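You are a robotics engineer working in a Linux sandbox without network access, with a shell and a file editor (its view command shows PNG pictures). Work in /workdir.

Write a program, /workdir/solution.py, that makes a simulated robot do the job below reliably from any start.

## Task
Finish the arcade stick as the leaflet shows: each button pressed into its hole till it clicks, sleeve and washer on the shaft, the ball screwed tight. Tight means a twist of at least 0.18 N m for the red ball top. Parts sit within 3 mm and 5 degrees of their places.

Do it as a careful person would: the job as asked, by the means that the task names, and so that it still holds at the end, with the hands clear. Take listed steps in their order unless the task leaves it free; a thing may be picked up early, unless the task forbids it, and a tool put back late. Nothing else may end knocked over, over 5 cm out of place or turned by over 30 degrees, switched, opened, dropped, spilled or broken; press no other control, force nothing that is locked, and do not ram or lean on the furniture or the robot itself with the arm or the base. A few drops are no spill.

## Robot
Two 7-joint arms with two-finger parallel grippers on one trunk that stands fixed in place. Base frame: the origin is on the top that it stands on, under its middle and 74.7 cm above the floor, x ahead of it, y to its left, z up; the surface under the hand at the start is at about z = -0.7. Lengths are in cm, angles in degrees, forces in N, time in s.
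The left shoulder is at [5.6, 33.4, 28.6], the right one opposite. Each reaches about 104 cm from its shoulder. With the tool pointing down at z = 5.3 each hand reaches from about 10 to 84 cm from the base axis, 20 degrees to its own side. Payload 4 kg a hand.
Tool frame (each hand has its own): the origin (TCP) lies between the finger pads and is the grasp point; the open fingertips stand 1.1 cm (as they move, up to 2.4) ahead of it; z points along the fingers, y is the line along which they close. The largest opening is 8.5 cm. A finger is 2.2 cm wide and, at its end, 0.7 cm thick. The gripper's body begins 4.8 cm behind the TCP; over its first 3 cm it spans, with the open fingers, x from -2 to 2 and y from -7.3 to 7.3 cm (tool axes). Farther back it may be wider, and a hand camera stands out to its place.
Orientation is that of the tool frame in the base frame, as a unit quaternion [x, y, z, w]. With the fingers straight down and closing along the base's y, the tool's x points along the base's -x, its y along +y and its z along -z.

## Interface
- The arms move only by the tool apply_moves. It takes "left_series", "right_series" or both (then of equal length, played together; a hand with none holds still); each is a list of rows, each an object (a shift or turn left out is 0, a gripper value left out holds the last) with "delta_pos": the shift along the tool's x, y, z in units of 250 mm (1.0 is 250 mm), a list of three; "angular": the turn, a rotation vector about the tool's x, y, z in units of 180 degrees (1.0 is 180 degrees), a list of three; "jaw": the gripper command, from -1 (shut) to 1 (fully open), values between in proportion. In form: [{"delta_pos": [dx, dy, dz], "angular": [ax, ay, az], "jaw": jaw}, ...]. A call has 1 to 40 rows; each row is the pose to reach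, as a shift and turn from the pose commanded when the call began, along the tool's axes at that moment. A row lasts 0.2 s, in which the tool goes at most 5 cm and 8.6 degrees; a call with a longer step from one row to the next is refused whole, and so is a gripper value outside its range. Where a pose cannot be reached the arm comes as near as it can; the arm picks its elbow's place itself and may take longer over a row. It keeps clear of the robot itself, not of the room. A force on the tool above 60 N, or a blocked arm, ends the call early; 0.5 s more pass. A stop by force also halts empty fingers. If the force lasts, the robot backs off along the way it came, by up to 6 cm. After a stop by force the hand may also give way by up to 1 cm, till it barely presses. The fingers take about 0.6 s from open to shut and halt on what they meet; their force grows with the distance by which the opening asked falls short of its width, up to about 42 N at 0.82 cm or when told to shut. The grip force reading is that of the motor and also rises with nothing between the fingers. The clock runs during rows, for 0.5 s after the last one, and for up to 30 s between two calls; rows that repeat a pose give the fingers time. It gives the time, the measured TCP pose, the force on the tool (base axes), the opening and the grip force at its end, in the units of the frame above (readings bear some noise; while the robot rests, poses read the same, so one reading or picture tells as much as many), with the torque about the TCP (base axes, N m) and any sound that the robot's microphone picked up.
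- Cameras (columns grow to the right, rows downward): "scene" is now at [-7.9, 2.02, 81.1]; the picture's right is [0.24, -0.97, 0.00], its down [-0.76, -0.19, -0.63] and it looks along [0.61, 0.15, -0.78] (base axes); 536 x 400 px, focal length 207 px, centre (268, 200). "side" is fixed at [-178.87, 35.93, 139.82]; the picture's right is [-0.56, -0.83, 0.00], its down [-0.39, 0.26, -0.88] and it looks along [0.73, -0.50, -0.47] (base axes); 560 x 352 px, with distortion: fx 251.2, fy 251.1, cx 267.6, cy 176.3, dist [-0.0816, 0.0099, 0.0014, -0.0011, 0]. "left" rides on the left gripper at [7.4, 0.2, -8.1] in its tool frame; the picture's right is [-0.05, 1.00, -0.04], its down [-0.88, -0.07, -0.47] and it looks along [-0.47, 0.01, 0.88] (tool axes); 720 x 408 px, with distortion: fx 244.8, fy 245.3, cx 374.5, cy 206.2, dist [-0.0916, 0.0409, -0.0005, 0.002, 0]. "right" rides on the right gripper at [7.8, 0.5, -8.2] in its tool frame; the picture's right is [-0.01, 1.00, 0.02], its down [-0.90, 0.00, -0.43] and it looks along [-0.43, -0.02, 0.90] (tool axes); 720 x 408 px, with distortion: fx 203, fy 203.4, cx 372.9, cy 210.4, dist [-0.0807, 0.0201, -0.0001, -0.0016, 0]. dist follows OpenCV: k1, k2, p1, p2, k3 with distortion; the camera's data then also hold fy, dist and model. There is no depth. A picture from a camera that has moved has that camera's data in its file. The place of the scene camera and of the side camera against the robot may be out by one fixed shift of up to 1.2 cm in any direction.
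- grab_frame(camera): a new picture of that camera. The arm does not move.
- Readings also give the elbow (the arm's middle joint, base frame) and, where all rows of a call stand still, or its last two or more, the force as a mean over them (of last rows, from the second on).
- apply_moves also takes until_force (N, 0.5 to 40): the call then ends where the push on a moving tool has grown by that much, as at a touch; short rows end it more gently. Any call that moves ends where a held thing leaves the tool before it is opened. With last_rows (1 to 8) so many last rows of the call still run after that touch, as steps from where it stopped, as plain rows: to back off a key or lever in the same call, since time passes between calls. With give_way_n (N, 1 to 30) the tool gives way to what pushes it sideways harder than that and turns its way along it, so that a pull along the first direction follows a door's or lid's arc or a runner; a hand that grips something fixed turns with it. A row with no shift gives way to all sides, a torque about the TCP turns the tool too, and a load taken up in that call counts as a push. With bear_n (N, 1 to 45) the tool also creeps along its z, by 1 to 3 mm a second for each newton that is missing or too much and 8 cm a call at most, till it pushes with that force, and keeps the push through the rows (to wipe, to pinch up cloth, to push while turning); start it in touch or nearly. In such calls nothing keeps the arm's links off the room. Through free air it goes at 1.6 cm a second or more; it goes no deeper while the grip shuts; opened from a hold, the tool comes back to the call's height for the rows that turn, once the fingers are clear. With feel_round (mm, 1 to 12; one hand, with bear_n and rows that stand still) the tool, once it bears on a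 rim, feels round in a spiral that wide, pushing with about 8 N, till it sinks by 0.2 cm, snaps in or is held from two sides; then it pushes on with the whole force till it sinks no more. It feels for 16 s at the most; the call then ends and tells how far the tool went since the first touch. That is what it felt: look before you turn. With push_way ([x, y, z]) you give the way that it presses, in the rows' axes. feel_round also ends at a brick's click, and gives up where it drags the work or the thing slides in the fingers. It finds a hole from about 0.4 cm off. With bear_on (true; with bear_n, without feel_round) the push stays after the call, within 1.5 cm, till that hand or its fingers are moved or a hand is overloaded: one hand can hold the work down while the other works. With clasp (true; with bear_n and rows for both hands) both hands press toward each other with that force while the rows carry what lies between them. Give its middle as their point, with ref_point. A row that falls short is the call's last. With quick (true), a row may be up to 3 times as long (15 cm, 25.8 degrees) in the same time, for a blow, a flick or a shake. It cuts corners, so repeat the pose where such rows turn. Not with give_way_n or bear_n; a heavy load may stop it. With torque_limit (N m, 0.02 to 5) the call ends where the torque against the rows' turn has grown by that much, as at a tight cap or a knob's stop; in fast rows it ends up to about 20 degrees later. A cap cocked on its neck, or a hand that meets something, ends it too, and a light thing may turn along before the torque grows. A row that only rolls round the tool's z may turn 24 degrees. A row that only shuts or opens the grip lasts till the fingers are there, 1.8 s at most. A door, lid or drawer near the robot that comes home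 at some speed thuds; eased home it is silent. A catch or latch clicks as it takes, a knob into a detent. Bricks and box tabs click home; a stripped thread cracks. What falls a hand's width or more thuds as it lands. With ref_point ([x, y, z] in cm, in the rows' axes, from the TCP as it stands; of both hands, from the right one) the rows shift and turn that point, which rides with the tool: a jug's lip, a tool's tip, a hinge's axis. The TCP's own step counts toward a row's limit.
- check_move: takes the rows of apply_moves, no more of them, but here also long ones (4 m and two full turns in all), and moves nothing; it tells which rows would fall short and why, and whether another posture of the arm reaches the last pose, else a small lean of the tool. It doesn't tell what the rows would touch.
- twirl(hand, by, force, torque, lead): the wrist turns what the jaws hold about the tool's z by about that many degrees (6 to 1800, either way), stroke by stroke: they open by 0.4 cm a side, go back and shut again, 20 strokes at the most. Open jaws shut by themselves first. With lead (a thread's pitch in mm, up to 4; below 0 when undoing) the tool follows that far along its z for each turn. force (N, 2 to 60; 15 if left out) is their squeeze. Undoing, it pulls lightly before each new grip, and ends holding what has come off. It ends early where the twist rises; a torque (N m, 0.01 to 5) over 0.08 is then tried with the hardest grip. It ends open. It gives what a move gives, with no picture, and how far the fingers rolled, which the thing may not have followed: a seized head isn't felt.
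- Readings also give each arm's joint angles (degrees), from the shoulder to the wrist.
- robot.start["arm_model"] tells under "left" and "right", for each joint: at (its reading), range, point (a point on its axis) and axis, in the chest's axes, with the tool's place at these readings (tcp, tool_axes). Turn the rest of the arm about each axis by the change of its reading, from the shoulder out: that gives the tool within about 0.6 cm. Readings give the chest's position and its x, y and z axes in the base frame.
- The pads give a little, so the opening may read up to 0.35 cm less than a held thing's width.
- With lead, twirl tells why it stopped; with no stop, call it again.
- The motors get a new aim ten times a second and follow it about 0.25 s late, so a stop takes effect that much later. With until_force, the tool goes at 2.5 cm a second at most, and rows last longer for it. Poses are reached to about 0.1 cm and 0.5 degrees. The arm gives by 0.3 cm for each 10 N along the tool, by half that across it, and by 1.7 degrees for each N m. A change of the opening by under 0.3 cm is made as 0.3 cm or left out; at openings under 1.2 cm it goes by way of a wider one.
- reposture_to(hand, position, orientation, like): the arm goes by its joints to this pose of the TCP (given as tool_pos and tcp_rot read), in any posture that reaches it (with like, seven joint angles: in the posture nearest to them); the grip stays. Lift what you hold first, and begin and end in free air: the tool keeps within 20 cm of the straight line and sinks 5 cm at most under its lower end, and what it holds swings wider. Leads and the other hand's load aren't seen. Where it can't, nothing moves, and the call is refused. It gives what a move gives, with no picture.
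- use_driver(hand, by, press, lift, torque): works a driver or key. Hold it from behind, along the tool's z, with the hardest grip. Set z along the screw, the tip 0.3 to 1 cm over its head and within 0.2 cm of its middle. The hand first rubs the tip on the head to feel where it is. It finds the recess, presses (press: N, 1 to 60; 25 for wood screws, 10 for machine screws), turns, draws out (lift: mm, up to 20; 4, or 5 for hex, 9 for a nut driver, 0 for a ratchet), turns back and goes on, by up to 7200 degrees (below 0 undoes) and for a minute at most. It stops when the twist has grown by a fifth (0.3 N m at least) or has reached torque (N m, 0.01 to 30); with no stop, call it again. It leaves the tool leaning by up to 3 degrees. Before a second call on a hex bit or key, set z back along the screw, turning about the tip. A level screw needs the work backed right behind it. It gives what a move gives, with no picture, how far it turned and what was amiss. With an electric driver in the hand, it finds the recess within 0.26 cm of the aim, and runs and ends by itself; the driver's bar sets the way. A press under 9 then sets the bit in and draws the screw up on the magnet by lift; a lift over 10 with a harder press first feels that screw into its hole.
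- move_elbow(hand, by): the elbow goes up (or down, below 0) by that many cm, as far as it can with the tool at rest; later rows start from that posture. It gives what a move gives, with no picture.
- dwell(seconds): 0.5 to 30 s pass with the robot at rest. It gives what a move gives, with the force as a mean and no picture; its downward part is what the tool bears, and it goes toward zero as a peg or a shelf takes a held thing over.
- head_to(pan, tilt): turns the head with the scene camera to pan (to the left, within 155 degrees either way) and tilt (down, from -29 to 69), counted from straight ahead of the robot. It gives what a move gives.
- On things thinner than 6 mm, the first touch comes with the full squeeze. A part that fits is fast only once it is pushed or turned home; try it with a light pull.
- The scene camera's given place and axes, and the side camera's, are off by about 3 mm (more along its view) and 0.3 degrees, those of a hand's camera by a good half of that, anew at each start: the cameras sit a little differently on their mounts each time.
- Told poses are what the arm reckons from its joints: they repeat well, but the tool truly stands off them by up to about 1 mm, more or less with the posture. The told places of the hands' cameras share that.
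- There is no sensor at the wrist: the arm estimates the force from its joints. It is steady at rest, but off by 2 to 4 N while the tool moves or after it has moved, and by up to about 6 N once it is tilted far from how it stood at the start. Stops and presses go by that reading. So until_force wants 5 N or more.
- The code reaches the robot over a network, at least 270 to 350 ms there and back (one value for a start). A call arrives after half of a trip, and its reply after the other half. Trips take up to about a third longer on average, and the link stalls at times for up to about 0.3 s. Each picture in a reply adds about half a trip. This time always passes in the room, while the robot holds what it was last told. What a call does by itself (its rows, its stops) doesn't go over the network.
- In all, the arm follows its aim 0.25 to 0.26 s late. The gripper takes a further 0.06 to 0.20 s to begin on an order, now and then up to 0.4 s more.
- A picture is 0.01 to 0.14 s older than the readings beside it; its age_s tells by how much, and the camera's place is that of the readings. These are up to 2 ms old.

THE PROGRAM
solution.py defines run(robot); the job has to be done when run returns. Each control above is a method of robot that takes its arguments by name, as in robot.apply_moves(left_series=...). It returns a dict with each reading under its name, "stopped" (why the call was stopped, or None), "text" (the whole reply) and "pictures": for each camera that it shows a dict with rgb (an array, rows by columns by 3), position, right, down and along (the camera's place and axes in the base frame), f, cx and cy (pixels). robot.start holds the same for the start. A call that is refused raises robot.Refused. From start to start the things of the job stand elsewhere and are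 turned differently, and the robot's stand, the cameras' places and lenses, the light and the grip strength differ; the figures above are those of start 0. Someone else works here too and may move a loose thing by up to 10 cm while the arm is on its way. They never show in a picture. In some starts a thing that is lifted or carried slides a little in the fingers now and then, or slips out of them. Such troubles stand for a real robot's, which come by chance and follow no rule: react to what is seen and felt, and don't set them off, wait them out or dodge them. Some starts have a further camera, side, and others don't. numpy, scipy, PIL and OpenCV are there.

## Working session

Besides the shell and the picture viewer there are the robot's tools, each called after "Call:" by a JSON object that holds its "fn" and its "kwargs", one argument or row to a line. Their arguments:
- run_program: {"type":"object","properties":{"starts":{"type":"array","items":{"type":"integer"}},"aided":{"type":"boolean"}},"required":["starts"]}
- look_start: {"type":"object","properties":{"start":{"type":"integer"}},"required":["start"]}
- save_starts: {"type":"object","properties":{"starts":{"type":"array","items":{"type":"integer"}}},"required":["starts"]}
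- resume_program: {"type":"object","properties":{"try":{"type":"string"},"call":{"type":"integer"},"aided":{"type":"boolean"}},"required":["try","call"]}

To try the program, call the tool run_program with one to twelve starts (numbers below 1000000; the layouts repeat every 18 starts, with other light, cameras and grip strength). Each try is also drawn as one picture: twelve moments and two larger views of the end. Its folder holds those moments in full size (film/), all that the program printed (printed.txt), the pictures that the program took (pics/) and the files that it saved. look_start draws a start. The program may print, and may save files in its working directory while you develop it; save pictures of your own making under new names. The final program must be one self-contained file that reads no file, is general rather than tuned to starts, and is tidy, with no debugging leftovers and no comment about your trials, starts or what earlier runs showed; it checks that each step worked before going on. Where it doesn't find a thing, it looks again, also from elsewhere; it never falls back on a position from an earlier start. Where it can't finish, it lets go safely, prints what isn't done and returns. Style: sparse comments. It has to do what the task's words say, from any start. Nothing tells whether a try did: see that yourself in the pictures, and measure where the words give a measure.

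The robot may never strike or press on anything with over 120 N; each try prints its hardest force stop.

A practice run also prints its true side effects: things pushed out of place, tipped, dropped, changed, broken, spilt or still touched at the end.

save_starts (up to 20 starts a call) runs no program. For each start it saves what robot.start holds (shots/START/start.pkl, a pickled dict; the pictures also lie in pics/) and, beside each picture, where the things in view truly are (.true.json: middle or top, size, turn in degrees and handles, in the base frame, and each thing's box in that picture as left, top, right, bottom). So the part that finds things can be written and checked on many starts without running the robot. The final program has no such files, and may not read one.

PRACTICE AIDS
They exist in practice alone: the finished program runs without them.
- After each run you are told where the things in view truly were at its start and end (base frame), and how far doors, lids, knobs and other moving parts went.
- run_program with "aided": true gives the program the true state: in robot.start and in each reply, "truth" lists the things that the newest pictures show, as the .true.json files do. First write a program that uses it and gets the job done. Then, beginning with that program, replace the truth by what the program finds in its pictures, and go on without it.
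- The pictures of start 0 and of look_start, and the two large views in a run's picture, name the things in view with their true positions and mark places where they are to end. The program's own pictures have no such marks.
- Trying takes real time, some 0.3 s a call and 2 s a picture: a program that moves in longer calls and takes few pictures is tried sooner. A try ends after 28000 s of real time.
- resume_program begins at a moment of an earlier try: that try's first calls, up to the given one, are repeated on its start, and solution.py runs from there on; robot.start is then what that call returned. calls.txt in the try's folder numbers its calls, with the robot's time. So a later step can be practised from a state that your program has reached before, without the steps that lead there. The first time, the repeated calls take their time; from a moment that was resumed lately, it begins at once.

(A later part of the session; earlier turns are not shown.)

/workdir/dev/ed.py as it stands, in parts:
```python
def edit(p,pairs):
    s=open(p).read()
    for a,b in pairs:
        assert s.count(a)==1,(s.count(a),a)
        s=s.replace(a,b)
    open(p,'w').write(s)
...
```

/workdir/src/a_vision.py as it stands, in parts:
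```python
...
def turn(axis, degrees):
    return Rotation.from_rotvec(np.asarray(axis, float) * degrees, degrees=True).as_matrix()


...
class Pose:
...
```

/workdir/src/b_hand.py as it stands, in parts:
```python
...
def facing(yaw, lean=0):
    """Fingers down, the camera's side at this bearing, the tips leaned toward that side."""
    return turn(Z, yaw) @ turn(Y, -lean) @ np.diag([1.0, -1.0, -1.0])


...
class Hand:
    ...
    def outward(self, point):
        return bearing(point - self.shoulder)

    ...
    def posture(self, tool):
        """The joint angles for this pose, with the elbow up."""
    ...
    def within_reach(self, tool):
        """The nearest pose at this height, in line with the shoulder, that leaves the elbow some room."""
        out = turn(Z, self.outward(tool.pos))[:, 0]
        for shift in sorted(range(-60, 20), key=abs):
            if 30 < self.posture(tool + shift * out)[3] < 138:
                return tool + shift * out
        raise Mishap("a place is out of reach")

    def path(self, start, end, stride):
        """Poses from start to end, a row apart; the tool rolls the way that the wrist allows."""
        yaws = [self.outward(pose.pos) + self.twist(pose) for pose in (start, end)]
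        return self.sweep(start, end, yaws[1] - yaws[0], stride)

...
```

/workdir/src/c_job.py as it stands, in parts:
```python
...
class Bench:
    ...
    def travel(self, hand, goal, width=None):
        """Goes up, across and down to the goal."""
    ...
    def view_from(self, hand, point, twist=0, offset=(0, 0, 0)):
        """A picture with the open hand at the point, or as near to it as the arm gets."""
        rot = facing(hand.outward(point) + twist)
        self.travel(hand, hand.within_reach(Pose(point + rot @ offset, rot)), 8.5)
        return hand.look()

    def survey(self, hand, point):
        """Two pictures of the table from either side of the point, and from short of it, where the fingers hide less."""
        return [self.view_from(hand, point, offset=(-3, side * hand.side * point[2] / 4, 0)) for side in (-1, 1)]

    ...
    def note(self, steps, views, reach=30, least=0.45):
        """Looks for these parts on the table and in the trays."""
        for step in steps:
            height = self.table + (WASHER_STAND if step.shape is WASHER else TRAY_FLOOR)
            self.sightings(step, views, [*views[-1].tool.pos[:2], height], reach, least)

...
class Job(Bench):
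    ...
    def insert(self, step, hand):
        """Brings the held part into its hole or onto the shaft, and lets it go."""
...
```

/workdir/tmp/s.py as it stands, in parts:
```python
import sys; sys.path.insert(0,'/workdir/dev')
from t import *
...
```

```bash
cd /workdir && sed -n 1,420p src/c_job.py
```

```text
TRAY_FLOOR = 0.5
WASHER_STAND = 1.3
# Heights above a part's foot: where it is pinched, and how low the fingertips go, so that it has room to slide.
GRASP = {LARGE: (2.15, 0.9), SMALL: (2.15, 0.9), SLEEVE: (2.5, 1.45), WASHER: (0.15, -0.65),
         BALL: (BALL_MIDDLE, 0.35)}
# Heights of a part's foot above the panel: where it meets its place, where it is safely in, and where it is let go.
ENTRY = {LARGE: (0, -0.3, -1.3), SMALL: (0, -0.3, -1.3), SLEEVE: (SHAFT_TOP, 2.0, 0.3),
         WASHER: (SHAFT_TOP, 2.2, 0.4), BALL: (SHAFT_TOP, 4.8, 3.6)}
LEANS = range(-40, 56, 5)
TURNING_DEPTH = {LARGE: 0.5, SMALL: 0.5, SLEEVE: 0.5, WASHER: 0.5, BALL: 0.9}
BALL_RIGHTS_ITSELF = 20
ROOM = 1.2
LENGTH = 3.35
THREAD = 0.6
PITCH = 0.1
FIRST_TURN = 90
TIGHT = 0.4

Sighting = namedtuple("Sighting", "step score pose")


def kind(step):
    return step.shape, step.colour


def diameter(step):
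    return 2 * max(step.shape)[0]


def opening(step):
    return diameter(step) + ROOM


def cheapest(options):
    return min(options, key=lambda option: option[0])


def crowding(gap):
    return (max(0.9 - gap, 0) / 0.5) ** 2


def clearance(points, posts):
    """The least distance of the points from posts, which are rows of x, y, top and radius."""
    posts = np.reshape(posts, (-1, 4))
    aside = norm(points[:, None, :2] - posts[:, :2]) - posts[:, 3]
    return np.maximum(aside, 2 * (points[:, 2:] - posts[:, 2])).min(initial=9)


def as_posts(points, radius):
    return [(*point, radius) for point in points]


def lowest(tool, width):
    return tool(gripper_points(width))[:, 2].min()


def turned_about(tool, point, degrees):
    return Pose(point, turn(Z, degrees)) * (tool + -point)


def with_tips_at(tool, width, height):
    return tool + (height - lowest(tool, width)) * Z


class Bench:
    """What is known of the things on the table, and how the hands get about among them."""

    def __init__(self, robot):
        self.hands = [Hand(robot, name) for name in ("left", "right")]
        self.case = None
        self.done = []
        self.loose = []
        self.ground = self.upright_at = np.zeros((0, 3))

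    @property
    def panel(self):
        return self.case.pos[2] if self.case else CASE_HEIGHT - 0.3

    @property
    def table(self):
        return self.panel - CASE_HEIGHT

    @property
    def fitted(self):
        return [step for step in self.done if step in BUTTONS]

    @property
    def pending(self):
        return [step for step in LEAFLET if step not in self.done]

    @property
    def wanted(self):
        return list({kind(step): step for step in self.pending}.values())

    def place_of(self, step, height):
        return self.case([*step.place, height])

    def floor(self, point):
        """The highest surface that a loose part may rest on at this place."""
        return self.panel if beyond(self.case, point) < 0 else self.table + TRAY_FLOOR

    def settled(self, part):
        """The pose on the surface that the part is seen to stand on; pictures tell heights less well than places."""
        for height in (CASE_HEIGHT, WASHER_STAND, TRAY_FLOOR, 0):
            if abs(part.pos[2] - self.table - height) < 0.4:
                return Pose([*part.pos[:2], self.table + height], part.rot)
        return part

    def astray(self, point):
        """The level distance from the places where the things of the job have been seen."""
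        return norm((self.ground - point)[:, :2]).min() if len(self.ground) else 0

    def nearest_hand(self, point):
        return min(self.hands, key=lambda hand: norm(point - hand.shoulder))

    def posts(self, but=None):
        """All that stands up from the trays and the panel, as rows of x, y, top and radius."""
        shaft = (1.8, 7.3) if LEAFLET[-2] in self.done else (0.7, SHAFT_TOP)
        rows = [(*self.case([*SHAFT, shaft[1]]), shaft[0])]
        standing = [(step, Pose(self.place_of(step, step.seat))) for step in self.fitted]
        for step, pose in standing + [(step, pose) for step, score, pose in self.loose if score > 0.45]:
            rows += [(*(pose.pos + (top + 0.15) * Z), radius) for radius, _, top in step.shape[-2:]]
        rows = np.array(rows)
        return rows if but is None else rows[norm(rows[:, :2] - but[:2]) > 1.8]

    def gap(self, tool, width, posts):
        """The least distance of the gripper from the case's sides and from the posts."""
        points = tool(gripper_points(width))
        sides = np.maximum(beyond(self.case, points), 9 * (points[:, 2] - self.panel))
        return min(clearance(points, posts), sides.min())

    def safe_height(self, start, goal, width):
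        """How high fingertips or a held part must be to pass over all that stands along this line."""
        posts, line = self.posts(), np.linspace(start[:2], goal[:2], 60)
        aside = norm(posts[:, None, :2] - line).min(1) - posts[:, 3] - max(width / 2 + 1.2, 2.6)
        return (posts[:, 2] - 1.3 * np.maximum(aside, 0)).max(initial=self.panel) + 1.3

    def make_ready(self, hand):
        for other in self.hands:
            if other is not hand:
                other.park()
        if hand.tangled and not hand.held:
            hand.unwind()

    def travel(self, hand, goal, width=None):
        """Goes up, across and down to the goal."""
        self.make_ready(hand)
        start, height = hand.aim, HIGH
        if self.case:
            load = start.pos[2] - (start * hand.held).pos[2] if hand.held else 0
            height = self.safe_height(start.pos, goal.pos, max(hand.width, width or 0)) + max(load, 2.7)
        height = max(height, start.pos[2], goal.pos[2])
        up, over = (pose + (height - pose.pos[2]) * Z for pose in (start, goal))
        way = [up, over, goal]
        if height > self.table + 18:
            low = [pose + max(self.table + 15 - pose.pos[2], 0) * Z for pose in (start, goal)]
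            way = [low[0], hand.within_reach(up), hand.within_reach(over), low[1], goal]
        if width is not None and way[0].pos[2] > start.pos[2] + 1:
            hand.move(way.pop(0))
        hand.move(*way, width=width, stride=2.0 if hand.held else 4.0)
        hand.raise_elbow()

    def swing(self, hand, goal, width=None):
        """Travels between steep leans; the tool rolls only while it points down."""
        self.make_ready(hand)
        up, over = (pose + max(self.panel + SHAFT_TOP + 4.5 - pose.pos[2], 0) * Z for pose in (hand.aim, goal))
        hand.move(up, hand.within_reach(pointing_down(up)), stride=2.5)
        self.travel(hand, hand.within_reach(pointing_down(over)))
        hand.move(over, width=width)
        hand.raise_elbow()
        hand.move(goal, stride=1.5)

    def carry(self, hand, goal):
        """Brings a held part to a pose over the panel by a low way that keeps off the shaft and open holes."""
        start, end = ((pose * hand.held).pos for pose in (hand.aim, goal))
        turns = plane(np.zeros(3), 14, 1).reshape(-1, 3)
        turns = self.case(turns[(np.abs(turns[:, :2]) < CASE_HALF).all(1) & (norm(turns[:, :2] - SHAFT) > 7)])
        ways = np.vstack([np.linspace(start, turns, 40), np.linspace(turns, end, 20)])[..., :2]
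        risk = 1 + sum(4 * (norm(ways[1:] - self.place_of(step, 0)[:2]) < (3.2 if step in BUTTONS else 6.5))
                       for step in self.pending)
        corner = turns[((risk * norm(np.diff(ways, axis=0))).sum(0) + 0.2 * norm(turns - end)).argmin()]
        via = goal + (corner - end)
        via += (self.safe_height(start, corner, hand.width) - corner[2]) * Z
        self.travel(hand, via)
        self.travel(hand, goal)

    def view_from(self, hand, point, twist=0, offset=(0, 0, 0)):
        """A picture with the open hand at the point, or as near to it as the arm gets."""
        rot = facing(hand.outward(point) + twist)
        self.travel(hand, hand.within_reach(Pose(point + rot @ offset, rot)), 8.5)
        return hand.look()

    def survey(self, hand, point):
        """Two pictures of the table from either side of the point, and from short of it, where the fingers hide less."""
        return [self.view_from(hand, point, offset=(-3, side * hand.side * point[2] / 4, 0)) for side in (-1, 1)]

    def stations(self):
        """Places from which the whole table within reach is seen."""
        left, right = self.hands
        for hand, ahead, aside in ((left, 51, 13), (left, 33, 19), (right, 68, 24), (right, 55, 9), (right, 58, 45),
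                                   (left, 66, 8), (left, 34, -2), (left, 43, 46), (right, 38, 30)):
            yield hand, np.array([ahead, aside * hand.side, HIGH])

    def seek_case(self, view):
        """Looks for the case anywhere in the picture."""
        edges, slack = case_edges(self.fitted), 0.0 if self.case else 1.0
        for pose in spot_case(view, self.fitted, np.array([*view.tool.pos[:2], self.panel]), 40):
            pose = fit([view], edges, pose, (1, 1, slack, 0, 0, 5), (0.7, 0.5, 0.3, 0.15, 0.1))
            log("seek_case", pose.pos, support(view, edges, pose, 0.6))  #D
            if support(view, edges, pose, 0.6) > 0.55:
                self.case = pose
                return True
        return False

    def find_case(self, hand):
        """Finds the case from above its last known place, or else from anywhere over the table."""
        for twist in (0, 60, -60):
            if self.seek_case(self.view_from(hand, self.case.pos + 17 * Z, twist)):
                return
        for station in self.stations():
            if any(self.seek_case(view) for view in self.survey(*station)[::-1]):
                return
        raise Mishap("the case is nowhere to be seen")

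    def track_case(self, view):
        """Corrects the case's pose by a picture. False if it isn't where it was."""
        edges = case_edges(self.fitted)
        pose = fit([view], edges, self.case, (0.3, 0.3, 0, 0, 0, 0.3), (0.3, 0.2, 0.1))
        log("track_case", pose.pos - self.case.pos, rotvec(pose.rot @ self.case.rot.T)[2], support(view, edges, pose, 0.15))  #D
        if support(view, edges, pose, 0.15) < 0.45:
            return False
        self.case = pose
        return True

    def calibrate(self, hand):
        """Finds how the camera sits on the hand, from the case seen three ways and a touch on its panel."""
        edges = case_edges(self.fitted)
        for _ in range(4):
            views = [self.view_from(hand, self.case.pos + height * Z, twist)
                     for twist, height in ((-85, 14), (85, 14), (0, 9))]
            hand.mount = Pose()
            pose = fit(views, edges, self.case, (1, 1, 1, 0, 0, 5), (0.7, 0.5, 0.3, 0.15, 0.1, 0.1), True)
            log("calibrate", pose.pos, [support(view, edges, pose, 0.3) for view in views], hand.mount.pos, rotvec(hand.mount.rot))  #D
            if min(support(view, edges, pose, 0.3) for view in views) > 0.6:
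                self.case = pose
                spot = pose([-2.5, 2.8, fingertip(0)])
                self.travel(hand, Pose(spot + 1.2 * Z, facing(hand.outward(spot))), 0)
                if self.track_case(hand.look()):
                    hand.lower(hand.aim + -2.2 * Z, 0.12)
                    hand.bear(8)
                    error = (hand.tool.pos[2] - spot[2]) * Z
                    log("touch", hand.tool.pos[2] - fingertip(0), error[2])  #D
                    hand.move(hand.aim + 3 * Z)
                    if norm(error) < 0.9:
                        self.case += error
                        hand.mount *= Pose(error @ views[0].camera.rot)
                        return
            hand.mount = Pose()
            self.find_case(hand)
        raise Mishap("the camera of the %s hand could not be calibrated" % hand.name)

    def sightings(self, step, views, middle, reach, least=0.45, any_stance=False):
        """Finds loose parts of the step's kind at about the height of the middle, and keeps them in mind."""
        for view in views:
            view.case = self.case
        found = find_upright(views, step, np.array(middle), reach)
        if any_stance:
            found = distinct(step.shape, found + find_toppled(views, step, np.array(middle), reach))
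        found = [Sighting(step, score, pose) for score, pose in found if score > least + self.doubt(step, pose)]
        for new in found:
            same = [old for old in self.known(step) if norm(old.pose.pos - new.pose.pos) < 1.5]
            bonus = 0.2 * (len(views) > 1 and views[0].tool.pos[2] < HIGH - 3)
            self.loose = [old for old in self.loose if old not in same]
            self.loose.append(new._replace(score=max([old.score for old in same] + [new.score + bonus])))
        return found

    def doubt(self, step, part):
        """From 0 for a likely pose of a loose part to 1 for one that cannot be."""
        middle = middle_of(step.shape, part)
        reach, hole = cheapest((norm((middle - self.place_of(hole, 0))[:2]), hole) for hole in BUTTONS)
        dip = 0.5 if beyond(self.case, middle) < 0 and reach > 2.5 else 2.4
        if reach < 1.5 and hole in self.fitted or not -dip < underside(step.shape, part) - self.floor(middle) < 2.4:
            return 1
        return np.clip((self.astray(middle) - 10) / 40, 0, 0.2)

    def known(self, step):
        return sorted((entry for entry in self.loose if kind(entry.step) == kind(step)), key=lambda e: -e.score)

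    def forget(self, point, step=None):
        self.loose = [entry for entry in self.loose
                      if norm(entry.pose.pos - point) > 1.8 or step and kind(entry.step) != kind(step)]

    def note(self, steps, views, reach=30, least=0.45):
        """Looks for these parts on the table and in the trays."""
        for step in steps:
            height = self.table + (WASHER_STAND if step.shape is WASHER else TRAY_FLOOR)
            self.sightings(step, views, [*views[-1].tool.pos[:2], height], reach, least)

    def prepare(self):
        """Finds the case and the coloured parts from high up, then calibrates and looks at the parts closely."""
        for hand in self.hands:
            hand.unwind()
        coloured, surveys = [step for step in self.wanted if step.colour in HUES], []
        for index, station in enumerate(self.stations()):
            surveys.append(self.survey(*station))
            if self.case or any(self.seek_case(view) for view in surveys[-1][::-1]):
                while surveys:
                    self.note(coloured, surveys.pop(), least=0.55)
                if index >= 2 and all(self.known(step) for step in coloured):
                    break
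        if not self.case:
            raise Mishap("the case is nowhere to be seen")
        for hand in self.hands:
            self.calibrate(hand)
            feet = [entry.pose.pos for entry in self.loose if self.nearest_hand(entry.pose.pos) is hand]
            if feet:
                self.note(self.wanted, self.survey(hand, np.median(feet, 0) + 18 * Z))
        self.upright_at = np.reshape([entry.pose.pos for entry in self.loose if entry.score > 0.7], (-1, 3))
        self.ground = np.vstack([self.upright_at, [self.place_of(step, 0) for step in LEAFLET]])
        log("stock", [(entry.step.name, entry.score, entry.pose.pos) for entry in self.loose])  #D


class Job(Bench):
    """The steps of the leaflet."""

    def __init__(self, robot):
        super().__init__(robot)
        self.mishaps = Mishap, robot.Refused
        self.snags = []

    def candidates(self, step):
        """Where the part may be: where it was seen, round about there, and then anywhere on the table."""
        log("candidates", [(entry.score, entry.pose.pos) for entry in self.known(step)])  #D
        for entry in self.known(step)[:3]:
            yield entry.pose
            point = np.array([*entry.pose.pos[:2], self.table + 20])
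            yield from self.search(step, self.nearest_hand(point), point)
        for station in self.stations():
            yield from self.search(step, *station)

    def search(self, step, hand, point):
        views = self.survey(hand, point)
        heights = [self.table + TRAY_FLOOR / 2, self.panel]
        heights += [self.table + WASHER_STAND] * (step.shape is WASHER) + [self.panel - 1.8] * (step in BUTTONS)
        found = [(entry.score - norm((entry.pose.pos - point)[:2]) / 80, entry.pose) for height in heights
                 for entry in self.sightings(step, views, [*point[:2], height], point[2], 0.5, any_stance=True)]
        log("search", [(score, pose.pos, tilt_of(pose.rot)) for score, pose in distinct(step.shape, found)])  #D
        return [pose for _, pose in distinct(step.shape, found)[:3]]

    def place_pose(self, hand, step, held, height):
        """The cheapest tool pose that brings a held part's foot to this height over its place, and its cost."""
        posts, goal = self.posts(but=self.place_of(step, 0)), self.place_of(step, ENTRY[step.shape][2])
        options = []
        for twist in range(-130, 131, 5):
            tool = Pose(goal, turn(Z, hand.outward(goal) + twist)) * held.inverse()
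            tool += max(self.panel + 0.35 - lowest(tool, diameter(step)), 0) * Z
            cost = 2 * hand.strain(tool + 3 * Z) + crowding(self.gap(tool + 0.2 * Z, diameter(step) + 0.5, posts))
            if step.shape is BALL:
                cost += hand.strain(turned_about(tool, goal, -FIRST_TURN) + 3 * Z)
            options.append((cost + abs(twist) / 400, tool))
        cost, tool = cheapest(options)
        return cost, tool + (self.panel + height - (tool * held).pos[2]) * Z

    def grip_depth(self, step, part):
        """How far below the pinched point the fingertips can go."""
        height, tips = GRASP[step.shape]
        floor = self.floor(part.pos) - part.pos[2]
        return max(height - max(tips, (floor if floor > 1 else min(floor, 0)) + 0.1), 0.1)

    def plan(self, step, part, hands=None, litter=()):
        """The hand and the tool pose that take a standing part best, with its place in mind."""
        posts, options = np.vstack([self.posts(but=part.pos), *self.snags]), []
        point, depth = GRASP[step.shape][0] * Z, self.grip_depth(step, part)
        for lean, hand in itertools.product((0, 10, -10, 18, -18, 26, 34), hands or self.hands):
            penalty = (abs(lean) / 25 + 0.3 * bool(lean)) / min(depth + 0.1, 1)
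            penalty += 0.6 * (hand is not self.nearest_hand(part.pos))
            if options and penalty > min(option[0] for option in options):
                continue
            held = pinch(point, 0, lean, depth, diameter(step)).inverse()
            penalty += self.place_pose(hand, step, held, 0)[0]
            for twist in range(-130, 131, 5):
                tool = Pose(part.pos, turn(Z, hand.outward(part.pos) + twist)) * held.inverse()
                cost = 2 * max(hand.strain(tool), hand.strain(tool + 6 * Z)) + abs(twist) / 400
                cost += crowding(self.gap(tool, opening(step), posts))
                if part.pos[2] < self.panel - 3:
                    cost += crowding(beyond(self.case, part.pos + 2.5 * tool.rot[:, 0]) - 1) / 8
                cost += crowding(clearance(tool(tip_points(opening(step))), litter)) / 2
                options.append((cost + penalty, hand, tool))
        cost, hand, tool = cheapest(options)
        log("plan", hand.name, cost, "twist", hand.twist(tool), "z", tool.rot[:, 2], "gap", self.gap(tool, opening(step), posts), clearance(tool(tip_points(opening(step))), litter), "strain", hand.strain(tool))  #D
        return hand, tool

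    def awkwardness(self, hand, tool, width, posts):
        """The cost of a steeply leaned pose. A low wrist has to stay over ground that is known to be free."""
        body, wrist = tool(body_points(width)), tool(-hand.links[2] * Z)
        below = np.where(beyond(self.case, body) < 1, self.panel, self.table + 1.3)
        astray = self.astray(wrist) - (wrist[2] - self.table - 15)
        cost = 2 * max(hand.strain(tool), hand.strain(tool + 7 * Z)) + (max(astray, 0) / 4) ** 2
        cost += (max(tilt_of(-tool.rot) - 35, 0) / 20) ** 2
        return cost + crowding(self.gap(tool, width, posts)) + crowding((body[:, 2] - below).min())

    def set_downs(self, step, hand, lean, upright, posts):
        """Ways to set a part down on the panel with this lean, as (cost, tool pose)."""
        places = BARE_SPOTS if upright and step in BUTTONS else BARE_SPOTS[:1]
        height, options = GRASP[step.shape][0] if upright else diameter(step) / 2, []
        for place, twist in itertools.product(places, range(-135, 136, 15)):
            point = self.case([*place, height])
            tool = pinch(point, hand.outward(point) + twist, lean, TURNING_DEPTH[step.shape], diameter(step))
            options.append((self.awkwardness(hand, tool, diameter(step) + 0.6, posts), tool))
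        return options

    def turning_grips(self, step, part):
        """Ways to take a toppled part: tool pose, size, and leans to set it down with. By its ends it is only moved."""
        along, point = bearing(part.rot[:, 2]), part(GRASP[step.shape][0] * Z)
        for yaw, lean in itertools.product(range(0, 360, 20 if step.shape is BALL else 180), LEANS):
            yield pinch(point, along + yaw, lean, TURNING_DEPTH[step.shape], diameter(step)), diameter(step), LEANS
        if step.shape is not BALL and tilt_of(part.rot) > 70:
            for yaw, lean in itertools.product((90, 270), (-20, -10, -1, 1, 10, 20)):
```

```bash
cd /workdir && sed -n 421,812p src/c_job.py; cat src/d_dev.py; cat dev/build.py; cat dev/ed.py
```

```text
                yield pinch(middle_of(step.shape, part), along + yaw, lean, 0.35, LENGTH), LENGTH, [lean]

    def plan_turn(self, step, part, litter, sure):
        """The hand, its grip, the size in it and the pose of letting go that bring a part nearest to upright.

        A part that cannot be stood up at once is laid with its top toward the side where it is handiest next time.
        """
        posts, best = self.posts(but=part.pos), (np.inf,)
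        set_downs = lru_cache(None)(lambda *how: self.set_downs(step, *how, posts))
        easiest = cheapest(way for hand in self.hands for lean in (-40, 40) for way in set_downs(hand, lean, False))[1]
        handy = -unit(easiest.rot[:2, 2])
        for hand, (grip, size, leans) in itertools.product(self.hands, self.turning_grips(step, part)):
            cost = self.awkwardness(hand, grip, size + ROOM, np.vstack([posts, *self.snags]))
            cost += crowding(clearance(grip(tip_points(size + ROOM)), litter)) + (size == LENGTH)
            axis = grip.rot.T @ part.rot[:, 2]
            for lean in leans if cost < best[0] and abs(hand.twist(grip)) < 150 else ():
                tilt = tilt_of(facing(0, lean) @ grip.rot.T @ part.rot)
                if not sure:
                    price = (180 - tilt) / 20
                elif tilt < (BALL_RIGHTS_ITSELF if step.shape is BALL else UPRIGHT):
                    price = tilt / 10
                else:
                    price = 2 + max(tilt, 50) / 20 if step.shape is BALL else 5 + abs(tilt - TOPPLED[step.shape]) / 3
                for effort, goal in set_downs(hand, lean, tilt < UPRIGHT) if cost + price < best[0] else ():
                    top = (goal.rot @ axis)[:2]
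                    best = cheapest([best, (cost + price + effort + norm(top) - top @ handy, hand, grip, size, goal)])
                    if best[4] is goal and best[2] is grip: note = (cost, price, effort, tilt_of(-grip.rot), lean, tilt)  #D
        log("plan_turn", (best[1].name, best[0], best[3], best[1].twist(best[2]), best[1].twist(best[4]), note))  #D
        return best[1:]

    def may_be_toppled(self, step, part):
        """The ball looks the same whichever way it has rolled, so it is trusted only where it has stood."""
        if step.shape is BALL:
            return norm((self.upright_at - part.pos)[:, :2]).min(initial=9) > 0.8
        return tilt_of(part.rot) > UPRIGHT

    def look_round(self, point):
        """Pictures of what lies at the point from four sides, as far as the case is not in the way."""
        hand, views = self.nearest_hand(point), []
        for twist in (-135, -45, 45, 135):
            place = point + 4 * turn(Z, hand.outward(point) + twist)[:, 0]
            if beyond(self.case, place) < 0.5 < beyond(self.case, point):
                continue
            place[2] = max(point[2] + 5.5, self.safe_height(place, place, 8.5) + fingertip(8.5))
            views.append(self.view_from(hand, place, twist))
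        return views

    def stand_up(self, step, part):
        """Takes a toppled part and sets it down turned, till it stands upright. Gives its pose, or None."""
        sure = step.shape is not BALL
        for turns in range(8):
            middle = middle_of(step.shape, part)
            views = self.look_round(middle)
            self.forget(part.pos)
            floor = np.clip(underside(step.shape, part), self.floor(middle) - TRAY_FLOOR / 2, self.floor(middle))
            found = self.sightings(step, views, [*middle[:2], floor], 5, 0.4, any_stance=True)
            log("stand_up", [(entry.score, entry.pose.pos, tilt_of(entry.pose.rot)) for entry in found], dev_truth(step, part))  #D
            if not found:
                if turns:
                    break
                return None
            seen = found[0].pose
            if step.shape is BALL:
                # The ball is turned on till its hole shows. Out of sight, the hole is followed by how far the ball rolls.
                hole, roll = find_hole(views, middle_of(BALL, seen)), np.cross(Z, seen.pos - middle) * bool(turns)
                sure = hole is not None or sure and norm(roll) < 2
                if hole is None:
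                    hole = turn(roll, np.degrees(1 / BALL[0][0])) @ -part.rot[:, 2]
                seen = ball_pose(middle_of(BALL, seen), hole if hole[2] > -0.9 else -Z)
                log("reckoned", sure, np.degrees(np.arccos(-hole[2])))  #D
            if sure and tilt_of(seen.rot) < UPRIGHT:
                self.upright_at = np.vstack([self.upright_at, seen.pos])
                return seen
            part = self.turn_over(step, seen, self.litter(step, views[1], seen), sure)
        raise Mishap("it would not stand up")

    def turn_over(self, step, part, litter, sure):
        hand, grip, size, goal = self.plan_turn(step, part, litter, sure)
        pinched = GRASP[step.shape][0] * Z
        self.swing(hand, grip + 3 * Z, size + ROOM)
        self.take(step, hand, grip, part, TURNING_DEPTH[step.shape], size)
        hand.check_hold()
        goal += (self.panel - underside(step.shape, goal * hand.held)) * Z
        goal += (goal(grip.inverse()(part(pinched))) - (goal * hand.held)(pinched)) * (1, 1, 0)
        part = goal * hand.held
        self.swing(hand, goal + 2 * Z)
        hand.check_hold()
        hand.lower(goal + -0.6 * Z, 0.1)
        log("set down", hand.tool.pos - goal.pos, tilt_of(part.rot), hand.force)  #D
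        hand.let_go(7)
        hand.move(pointing_down(hand.aim))
        return part

    def litter(self, step, view, part):
        """Posts for a tray's rim and other unknown things that the picture shows around a part."""
        rim = np.array([*part.pos[:2], self.table + 1.4])
        if beyond(self.case, rim) < 0:
            return []
        return as_posts(clutter(view, rim, 4.5, [(step.shape, part)]) + 0.5 * Z, 0)

    def is_kind(self, step, views, part):
        """Whether the pictures show this kind of part rather than another of its colour."""
        def score(shape):
            edges = part_edges(step._replace(shape=shape))
            pose = fit(views, edges, part, (0.5, 0.5, 0.2, 0, 0, 0))
            return sum(support(view, edges, pose) for view in views)
        if step.colour == "red":
            log("has_cap", [has_cap(view, part) for view in views])  #D
            return (np.mean([has_cap(view, part) for view in views]) > 1) == (step.shape is LARGE)
        return step not in BUTTONS or max((LARGE, SMALL), key=score) is step.shape

    def looks_upright(self, step, views, part):
        if step.shape is BALL and find_hole(views, middle_of(BALL, part)) is not None:
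            self.upright_at = self.upright_at[:0]
        score = rating(views, part_edges(step), part)
        rivals = [rival for rival, _ in find_toppled(views, step, part.pos, 1.5) if rival > score]
        log("rivals", score, [(s, tilt_of(p.rot)) for s, p in find_toppled(views, step, part.pos, 1.5)])  #D
        return not rivals and not self.may_be_toppled(step, part)

    def note_neighbours(self, view, part):
        before = [entry for entry in self.loose if norm(entry.pose.pos - part.pos) < 7 and view.sees(entry.pose.pos)]
        for step in self.wanted:
            height = self.floor(part.pos) + (WASHER_STAND - TRAY_FLOOR) * (step.shape is WASHER)
            self.sightings(step, [view], [*part.pos[:2], height], 8, 0.5)
        self.loose = [entry._replace(score=0.3) if entry in before else entry for entry in self.loose]

    def approach(self, step, part):
        """Looks at a part from above and from just over it. Gives the hand, its grip and the part, or None."""
        edges, width, top = part_edges(step), opening(step), step.shape[-1][2]
        for _ in range(4):
            hand, grip = self.plan(step, part)
            ahead, aside = turn(Z, yaw_of(grip)).T[:2]
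            side = np.sign(aside @ (self.case.pos - part.pos)) * (-1 if 0 < beyond(self.case, part.pos) < 4 else 1)
            hover = grip + 4.5 * side * aside + -2.5 * ahead
            height = max(part.pos[2] + top + 6.5, self.safe_height(hover.pos, grip.pos, width))
            hover = hand.within_reach(with_tips_at(hover, width, height))
            self.travel(hand, hover, width)
            above = hand.look()
            self.forget(part.pos, step)
            found = self.sightings(step, [above], part.pos, 2.5, 0.4)
            log("above", [(entry.score, entry.pose.pos) for entry in found])  #D
            if not found:
                return None
            part = found[0].pose
            self.note_neighbours(above, part)
            hand, grip = self.plan(step, part, [hand], self.litter(step, above, part))
            near = with_tips_at(grip, width, part.pos[2] + max(top + 1.5, 3.2))
            hand.move(near + (hover.pos[2] - near.pos[2]) * Z, near)
            views = [above, hand.look(self.case)]
            seen = fit(views, edges, part, (0.5, 0.5, 0.5, 0, 0, 0))
            log("near", seen.pos, seen.pos - part.pos, [support(view, edges, seen) for view in views], dev_truth(step, seen))  #D
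            if min(support(view, edges, seen) for view in views) > 0.4:
                if not (self.is_kind(step, views, seen) and self.looks_upright(step, views, seen)):
                    break
                seen = self.settled(seen)
                return hand, grip + (seen.pos - part.pos), seen
        self.forget(part.pos, step)
        return None

    def take(self, step, hand, grip, part, depth, size):
        """Lowers the open fingers to the grip and closes them. For a shallow grip they feel for the floor."""
        hand.move(grip + (hand.aim.pos[2] - grip.pos[2] - 0.6) * Z)
        if hand.lower(grip + min(depth - 0.8, 0) * Z, 0.5):
            short = hand.tool.pos[2] - grip.pos[2]
            log("touched", short, hand.force)  #D
            if short > 0.3 and (not self.snags or short > depth - 0.3):
                raise self.snag(hand, "the fingers met something beside it")
            hand.move(hand.aim + (fingertip(size) - fingertip(hand.width) + 0.04) * Z)
        if norm((hand.tool.pos - grip.pos)[:2]) > 0.4:
            raise self.snag(hand, "the arm did not reach it")
        held = hand.tool.inverse() * part
        held += -middle_of(step.shape, held)[1] * Y
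        hand.grip(size - 0.45)
        if not -0.22 < hand.width - size < 0.14:
            log("width", hand.width)  #D
            hand.grip(size + ROOM)
            raise self.snag(hand, "the fingers did not close on it")
        hand.held, hand.taken_at = held, hand.aim
        self.forget(part.pos)
        self.see_held(step, hand, hand.look())  #D
        hand.held = held  #D
        hand.move(hand.aim + 2 * Z, stride=0.6)

    def snag(self, hand, what):
        self.snags += as_posts(hand.tool(tip_points(hand.width)[:2]) + 0.3 * Z, 0.4)
        return Mishap(what)

    def fetch(self, step):
        """Finds the part and takes it. Gives the hand."""
        for guess in self.candidates(step):
            if self.may_be_toppled(step, guess):
                guess = self.stand_up(step, guess)
            found = guess and self.approach(step, guess)
            if found:
                hand, grip, part = found
                part = Pose(part.pos, turn(Z, yaw_of(grip)))
                self.take(step, hand, grip, part, self.grip_depth(step, part), diameter(step))
                return hand
        raise Mishap("it is nowhere to be seen")

    def see_held(self, step, hand, view):
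        """Corrects the held part's pose by how far the picture shows it to have slid down."""
        def edges(eye):
            return [group for group in part_edges(step)(eye) if group[2] != "lit"]
        hand.check_hold()
        part = view.tool * hand.held
        slide = max(np.arange(0, 1.5, 0.05), key=lambda k: support(view, edges, part + -k * Z, 0.3) + 0.15 * (k == 0))
        log("held", hand.held.pos, "slide", slide, support(view, edges, part, 0.3), support(view, edges, part + -slide * Z, 0.3), dev_truth(step, part))  #D
        hand.held = view.tool.inverse() * (part + -slide * Z)

    def insert(self, step, hand):
        """Brings the held part into its hole or onto the shaft, and lets it go."""
        entry, inside, release = ENTRY[step.shape]
        hand.check_hold()
        self.carry(hand, self.place_pose(hand, step, hand.held, entry + 1.7)[1])
        for attempt in range(4):
            view = hand.look()
            self.see_held(step, hand, view)
            held = hand.held
            if not self.track_case(view):
                self.find_case(hand)
                self.travel(hand, self.place_pose(hand, step, held, entry + 1.7)[1])
                continue
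            goal = self.place_pose(hand, step, held, release)[1]
            goal += max(self.panel + 0.35 - lowest(goal, hand.width), 0) * Z
            start = goal + (hand.aim.pos[2] - goal.pos[2] - 0.3) * Z
            hand.move(start, stride=0.6)
            hand.lower(goal)
            if step.shape is BALL or attempt and (hand.tool * held).pos[2] > self.panel + inside:
                log("feel", (hand.tool * held).pos[2] - self.panel)  #D
                hand.bear(8, feel_round=3)
                log("felt", (hand.tool * held).pos - self.place_of(step, 0), hand.reading["stopped"])  #D
            log("inserted", (hand.tool * held).pos[2] - self.panel, hand.tool.pos[2] - goal.pos[2], hand.force)  #D
            hand.check_hold()
            if (hand.tool * held).pos[2] < self.panel + inside and (step.shape is not BALL or self.catch_thread(hand)):
                return hand.let_go(3.8 if step in BUTTONS else 5.5)
            hand.move(start + 0.6 * Z)
        raise Mishap("it would not go in")

    def catch_thread(self, hand):
        """Gives the ball a quarter turn, and tries by a light pull whether its thread has caught."""
        foot, start = (hand.aim * hand.held).pos, hand.aim + -0.15 * Z
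        hand.play([turned_about(start, foot, -angle) for angle in range(6, FIRST_TURN + 1, 6)])
        turned = hand.aim
        for rise in np.arange(0.3, 1.1, 0.15):
            hand.play([turned + rise * Z])
            log("pull", rise, hand.tool.pos[2] - turned.pos[2], hand.force)  #D
            if hand.force[2] < -6:
                hand.play([turned + 0.15 * Z])
                return True
        return False

    def height_in_place(self, step, hand):
        """How far above its seat a picture shows the part at its place; None if it isn't there."""
        view = hand.look()
        self.track_case(view)
        seat = Pose(self.place_of(step, step.seat))
        edges = part_edges(step._replace(shape=step.shape[-2:]) if step in BUTTONS else step)
        poses = [fit([view], edges, seat + height * Z, (0.04, 0.04, 0.4, 0, 0, 0)) for height in (0.2, 0.8, 1.4)]
        pose = max(poses, key=lambda pose: support(view, edges, pose))
        log("in_place", support(view, edges, pose), pose.pos - seat.pos, colour_of([view], step.shape, pose), dev_truth(step, seat))  #D
        if support(view, edges, pose) < 0.4 or colour_of([view], step.shape, pose) != step.colour:
            return None
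        return pose.pos[2] - seat.pos[2]

    def press(self, step, hand, height):
        """Presses the button with shut fingers, harder each time, till it clicks."""
        top = self.place_of(step, step.seat + 3.3)
        tool = Pose(top - fingertip(0) * hand.aim.rot[:, 2], hand.aim.rot)
        hand.grip(0)
        hand.move(tool + (max(height, 0.2) + 0.5) * Z, stride=1.0)
        hand.lower(tool + -0.3 * Z)
        for force in (20, 32, 45, 45):
            if not self.clicked:
                log("press", hand.tool.pos[2] - tool.pos[2], hand.force)  #D
                hand.bear(force, 7, 0.025 * hand.force * (1, 1, 0))
        if not self.clicked:
            hand.play([hand.aim + -depth * Z for depth in (0.1, 0.2, 0.3, 0.3)])
        log("pressed", hand.tool.pos[2] - tool.pos[2], hand.force, self.clicked)  #D
        hand.move(tool + 4 * Z, stride=1.5)
        if not self.clicked:
            raise Mishap("it did not click")

    @property
    def clicked(self):
        return any(sound in hand.heard for hand in self.hands for sound in ("snap", "click"))

    def screw(self, step):
        """Turns the ball till it is tight. The tool leans only where the arm would not reach it otherwise."""
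        def grip(lean):
            middle = self.place_of(step, step.seat + THREAD + BALL_MIDDLE)
            return Pose(middle, facing(hand.outward(middle), lean)) * Pose(-1.25 * Z)
        hand = self.nearest_hand(self.place_of(step, 0))
        lean = min((0, 4, 8, 12), key=lambda lean: max(hand.strain(grip(lean) + 5.5 * Z), 1))
        self.travel(hand, grip(lean) + 5.5 * Z, opening(step))
        self.track_case(hand.look())
        hand.move(grip(lean) + 4 * Z, grip(lean), stride=1.2)
        hand.grip(0)
        hand.bear(6)
        stopped, turned = None, 0
        while not stopped and turned < 8 * 360:
            reply = hand.call("twirl", hand=hand.name, by=720, force=20, torque=TIGHT, lead=10 * PITCH)
            stopped, turned, hand.aim = reply["stopped"], turned + max(reply.get("fingers rolled", 0), 180), hand.tool
            log("twirl", lean, turned, hand.tool.pos - grip(lean).pos, reply["stopped"], hand.heard)  #D
        hand.move(hand.aim + 5.5 * Z, stride=1.2)
        height = self.height_in_place(step, hand)
        hand.unwind()
        if "torque asked" not in str(stopped) or height is None:
            raise Mishap("it is not tight")

    def put_back(self, hand):
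        """Sets a held part down where it was taken."""
        hand.aim = hand.tool
        if hand.held:
            self.travel(hand, hand.taken_at + 2 * Z)
            hand.lower(hand.taken_at + -0.2 * Z)
            hand.let_go(4)

    def regroup(self, step):
        """Frees the hands after a mishap, and keeps in mind where the part was last held."""
        if step.shape is BALL:
            self.upright_at = self.upright_at[:0]
        for hand in self.hands:
            self.put_back(hand)
            if hand.lost_at is not None:
                self.loose.append(Sighting(step, 1.5, Pose([*hand.lost_at[:2], self.floor(hand.lost_at)])))

    def look_at_place(self, step):
        """Finds the case again and brings a hand over the step's place. Gives the hand."""
        self.find_case(min(self.hands, key=lambda hand: norm(hand.aim.pos - self.case.pos)))
        part = Pose(self.place_of(step, step.seat + 0.5))
        hand, grip = self.plan(step, part)
        self.travel(hand, with_tips_at(grip, 4, self.panel + max(step.seat + 6, 4.2)), opening(step))
        return hand

    def attempt(self, step):
        height = None
        if any(hand.lost_at is not None for hand in self.hands):
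            hand = self.look_at_place(step)
            height = self.height_in_place(step, hand)
        if height is None:
            for hand in self.hands:
                hand.lost_at = None
            hand = self.fetch(step)
            self.insert(step, hand)
            height = self.height_in_place(step, hand)
        if height is None:
            raise Mishap("it is not seen at its place")
        self.forget(self.place_of(step, 0))
        if step in BUTTONS:
            self.press(step, hand, height)
        elif step.shape is BALL:
            self.screw(step)
        elif height > 0.45:
            raise Mishap("it has not come down to the panel")

    def install(self, step):
        log("=====", step.name); dev_state(self)  #D
        self.snags = []
        for hand in self.hands:
            hand.heard, hand.lost_at = "", None
        for again in range(5):
            try:
                if again:
                    self.regroup(step)
                self.attempt(step)
                return self.done.append(step)
            except self.mishaps as mishap:
                print("The %s: %s." % (step.name, mishap))
                log("MISHAP", mishap)  #D
        raise Mishap("the %s could not be fitted" % step.name)

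    def withdraw(self):
        for action, hand in itertools.product((self.put_back, Hand.park), self.hands):
            try:
                action(hand)
            except self.mishaps as mishap:
                print("The %s hand: %s." % (hand.name, mishap))


def run(robot):
    job = Job(robot)
    dev_start(job)  #D
    try:
        job.prepare()
        for step in LEAFLET:
            if step in job.done: continue  #D
            job.install(step)
    except job.mishaps as mishap:
        print("Stopped: %s. Not done: %s." % (mishap, ", ".join(step.name for step in job.pending)))
    job.withdraw()
    dev_end(job)  #D


import pickle as _pk, time as _tm
np.set_printoptions(precision=2, suppress=True, linewidth=250)
_D = dict(n=0, t=0, truth=None, views=[], job=None, t0=_tm.time())


def _f(a):
    if isinstance(a, (float, np.floating)): return "%.2f" % a
    if isinstance(a, (list, tuple, np.ndarray)): return "[" + " ".join(_f(b) for b in a) + "]"
    return str(a)


def log(*a):
    with open("log.txt", "a") as f: f.write("%d %.0fs " % (_D["n"], _D["t"]) + " ".join(_f(b) for b in a) + "\n")


def dev_start(job):
    _D["job"] = job


def dev_end(job):
    print("done", len(job.done), "sim %.0f real %.0f cpu %.0f MB %d" % (_D["t"], _tm.time() - _D["t0"], _tm.process_time(), __import__("resource").getrusage(0).ru_maxrss / 1000))


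def dev_call(hand, control, args, reply):
    _D["n"] += 1; _D["t"] = reply.get("time", _D["t"]); job = _D["job"]
    if control == "grab_frame":
        _D["truth"] = reply.get("truth")
        pic = {k: v for k, v in reply["pictures"][hand.name].items() if k != "rgb"}
        P = lambda p: p and (p.pos, p.rot)
        with open("views.pkl", "ab") as f:
            _pk.dump(dict(n=_D["n"], hand=hand.name, pic=pic, tool=P(hand.tool), width=hand.width, mount=P(hand.mount), case=P(job.case), done=len(job.done), truth=_D["truth"]), f)
        return
    o = {k: v for k, v in args.items() if "series" not in k and k not in ("position", "orientation", "hand")}
    with open("moves.txt", "a") as f:
        f.write(" ".join(_f(b) for b in (_D["n"], _D["t"], hand.name[0], control[:5], len(args.get(hand.name + "_series", [])), hand.tool.pos, "yaw %.0f" % yaw_of(hand.tool), "F", hand.force, "w", hand.width, [int(j) for j in hand.reading[hand.name + "_joint angles"]], o or "", reply["stopped"] or "", reply.get("heard", ""), [k for k in reply if "reach" in k] or "")) + "\n")
    if reply.get("heard", "snap") != "snap" or any("reach" in k for k in reply) or (reply["stopped"] and not o):
        log("EVENT", reply["stopped"], reply.get("heard", ""), [k for k in reply if "reach" in k], hand.tool.pos)


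def dev_truth(step, pose, rot=np.eye(3)):
    name = {SLEEVE: "shaft sleeve", WASHER: "dust washer", BALL: "red ball top"}.get(step.shape) or ("large " if step.shape is LARGE else "small ") + step.colour + " button"
    T = [t for t in _D["truth"] or [] if t["name"] == name]
    if not T: return ""
    h = {SLEEVE: 1.7, WASHER: .15}.get(step.shape, 1.65)
    t = min(T, key=lambda t: norm(t["centre"] - pose(h * Z)))
    return "TRUTH-est " + _f((t["centre"] - pose(h * Z)) @ rot) + " " + " ".join("%s %s" % (k, _f(v)) for k, v in t.items() if k not in ("name", "centre", "box", "yaw"))


def dev_state(job):
    P = lambda p: (p.pos.tolist(), p.rot.tolist())
    state = dict(case=P(job.case), mounts=[P(h.mount) for h in job.hands], done=len(job.done), loose=[(LEAFLET.index(e.step), float(e.score), P(e.pose)) for e in job.loose], ground=getattr(job, "ground", np.zeros(0)).tolist())
    with open("states.txt", "a") as f: f.write("%d %r\n" % (_D["n"], state))


def dev_restore(job, state):
    job.case = Pose(*state["case"]); job.done = LEAFLET[:state["done"]]; job.ground = job.upright_at = np.array(state["ground"])
    for h, m in zip(job.hands, state["mounts"]): h.mount = Pose(*m)
    job.loose = [Sighting(LEAFLET[i], s, Pose(*p)) for i, s, p in state["loose"]]
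import sys
final='final' in sys.argv
s=''.join(open('/workdir/src/'+f).read() for f in ('a_vision.py','b_hand.py','c_job.py'))
if final: s=''.join(l for l in s.splitlines(True) if not l.rstrip().endswith('#D'))
else: s+=open('/workdir/src/d_dev.py').read()+''.join(open(f).read() for f in sys.argv[1:])
open('/workdir/solution.py','w').write(s); compile(s,'solution.py','exec'); print(len(s.splitlines()),'lines')
def edit(p,pairs):
    s=open(p).read()
    for a,b in pairs:
        assert s.count(a)==1,(s.count(a),a)
        s=s.replace(a,b)
    open(p,'w').write(s)
def swap(p,start,end,new):
    s=open(p).read(); i=s.index(start); j=s.index(end,i) if end else len(s); open(p,'w').write(s[:i]+new+s[j:])
A,B,C,D=('/workdir/src/'+f for f in ('a_vision.py','b_hand.py','c_job.py','d_dev.py'))
```

```bash
cd /workdir && cp -r src src_v5 && cat > tmp/e1.py <<'EOF'
import sys; sys.path.insert(0,'/workdir/dev')
from ed import *
edit(C,[('''        """A picture with the open hand at the point, or as near to it as the arm gets."""
        rot = facing(hand.outward(point) + twist)
        self.travel(hand, hand.within_reach(Pose(point + rot @ offset, rot)), 8.5)
''','''        """A picture with the open hand at the point. Where that is too far, it leans that way from nearer by."""
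        for lean in range(0, 31, 5):
            rot = facing(hand.outward(point), lean) @ turn(Z, -twist)
            tool = Pose(point + rot @ offset - point[2] * rot[:, 2] * (1, 1, 0) + lean / 20 * Z, rot)
            if hand.posture(tool)[3] > 30:
                break
        self.travel(hand, hand.within_reach(tool), 8.5)
'''),
('''        """Two pictures of the table from either side of the point, and from short of it, where the fingers hide less."""
        return [self.view_from(hand, point, offset=(-3, side''','''        """Two pictures of the table, from either side of the point."""
        return [self.view_from(hand, point, offset=(-1.5, side'''),
('(right, 68, 24), (right, 55, 9), (right, 58, 45),','(right, 74, 25), (right, 55, 9), (right, 58, 45),'),
('''            if feet:
                self.note(self.wanted, self.survey(hand, np.median(feet, 0) + 18 * Z))
''','''            for shift in (-4, 4) if feet else ():
                self.note(self.wanted, self.survey(hand, np.median(feet, 0) + (shift, 0, 18)))
'''),
('self.table + 20])','self.table + 22])'),
])
EOF
python3 tmp/e1.py && python3 dev/build.py && ls; ls tries 2>/dev/null | tail -3; df -h /workdir | tail -1
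```

```text
1685 lines
dev
pics
runs
shots
solution.py
src
src_v1
src_v2
src_v3
src_v4
src_v5
start0
tmp
/dev/vda        252G  6.4G   75G   8% /
```

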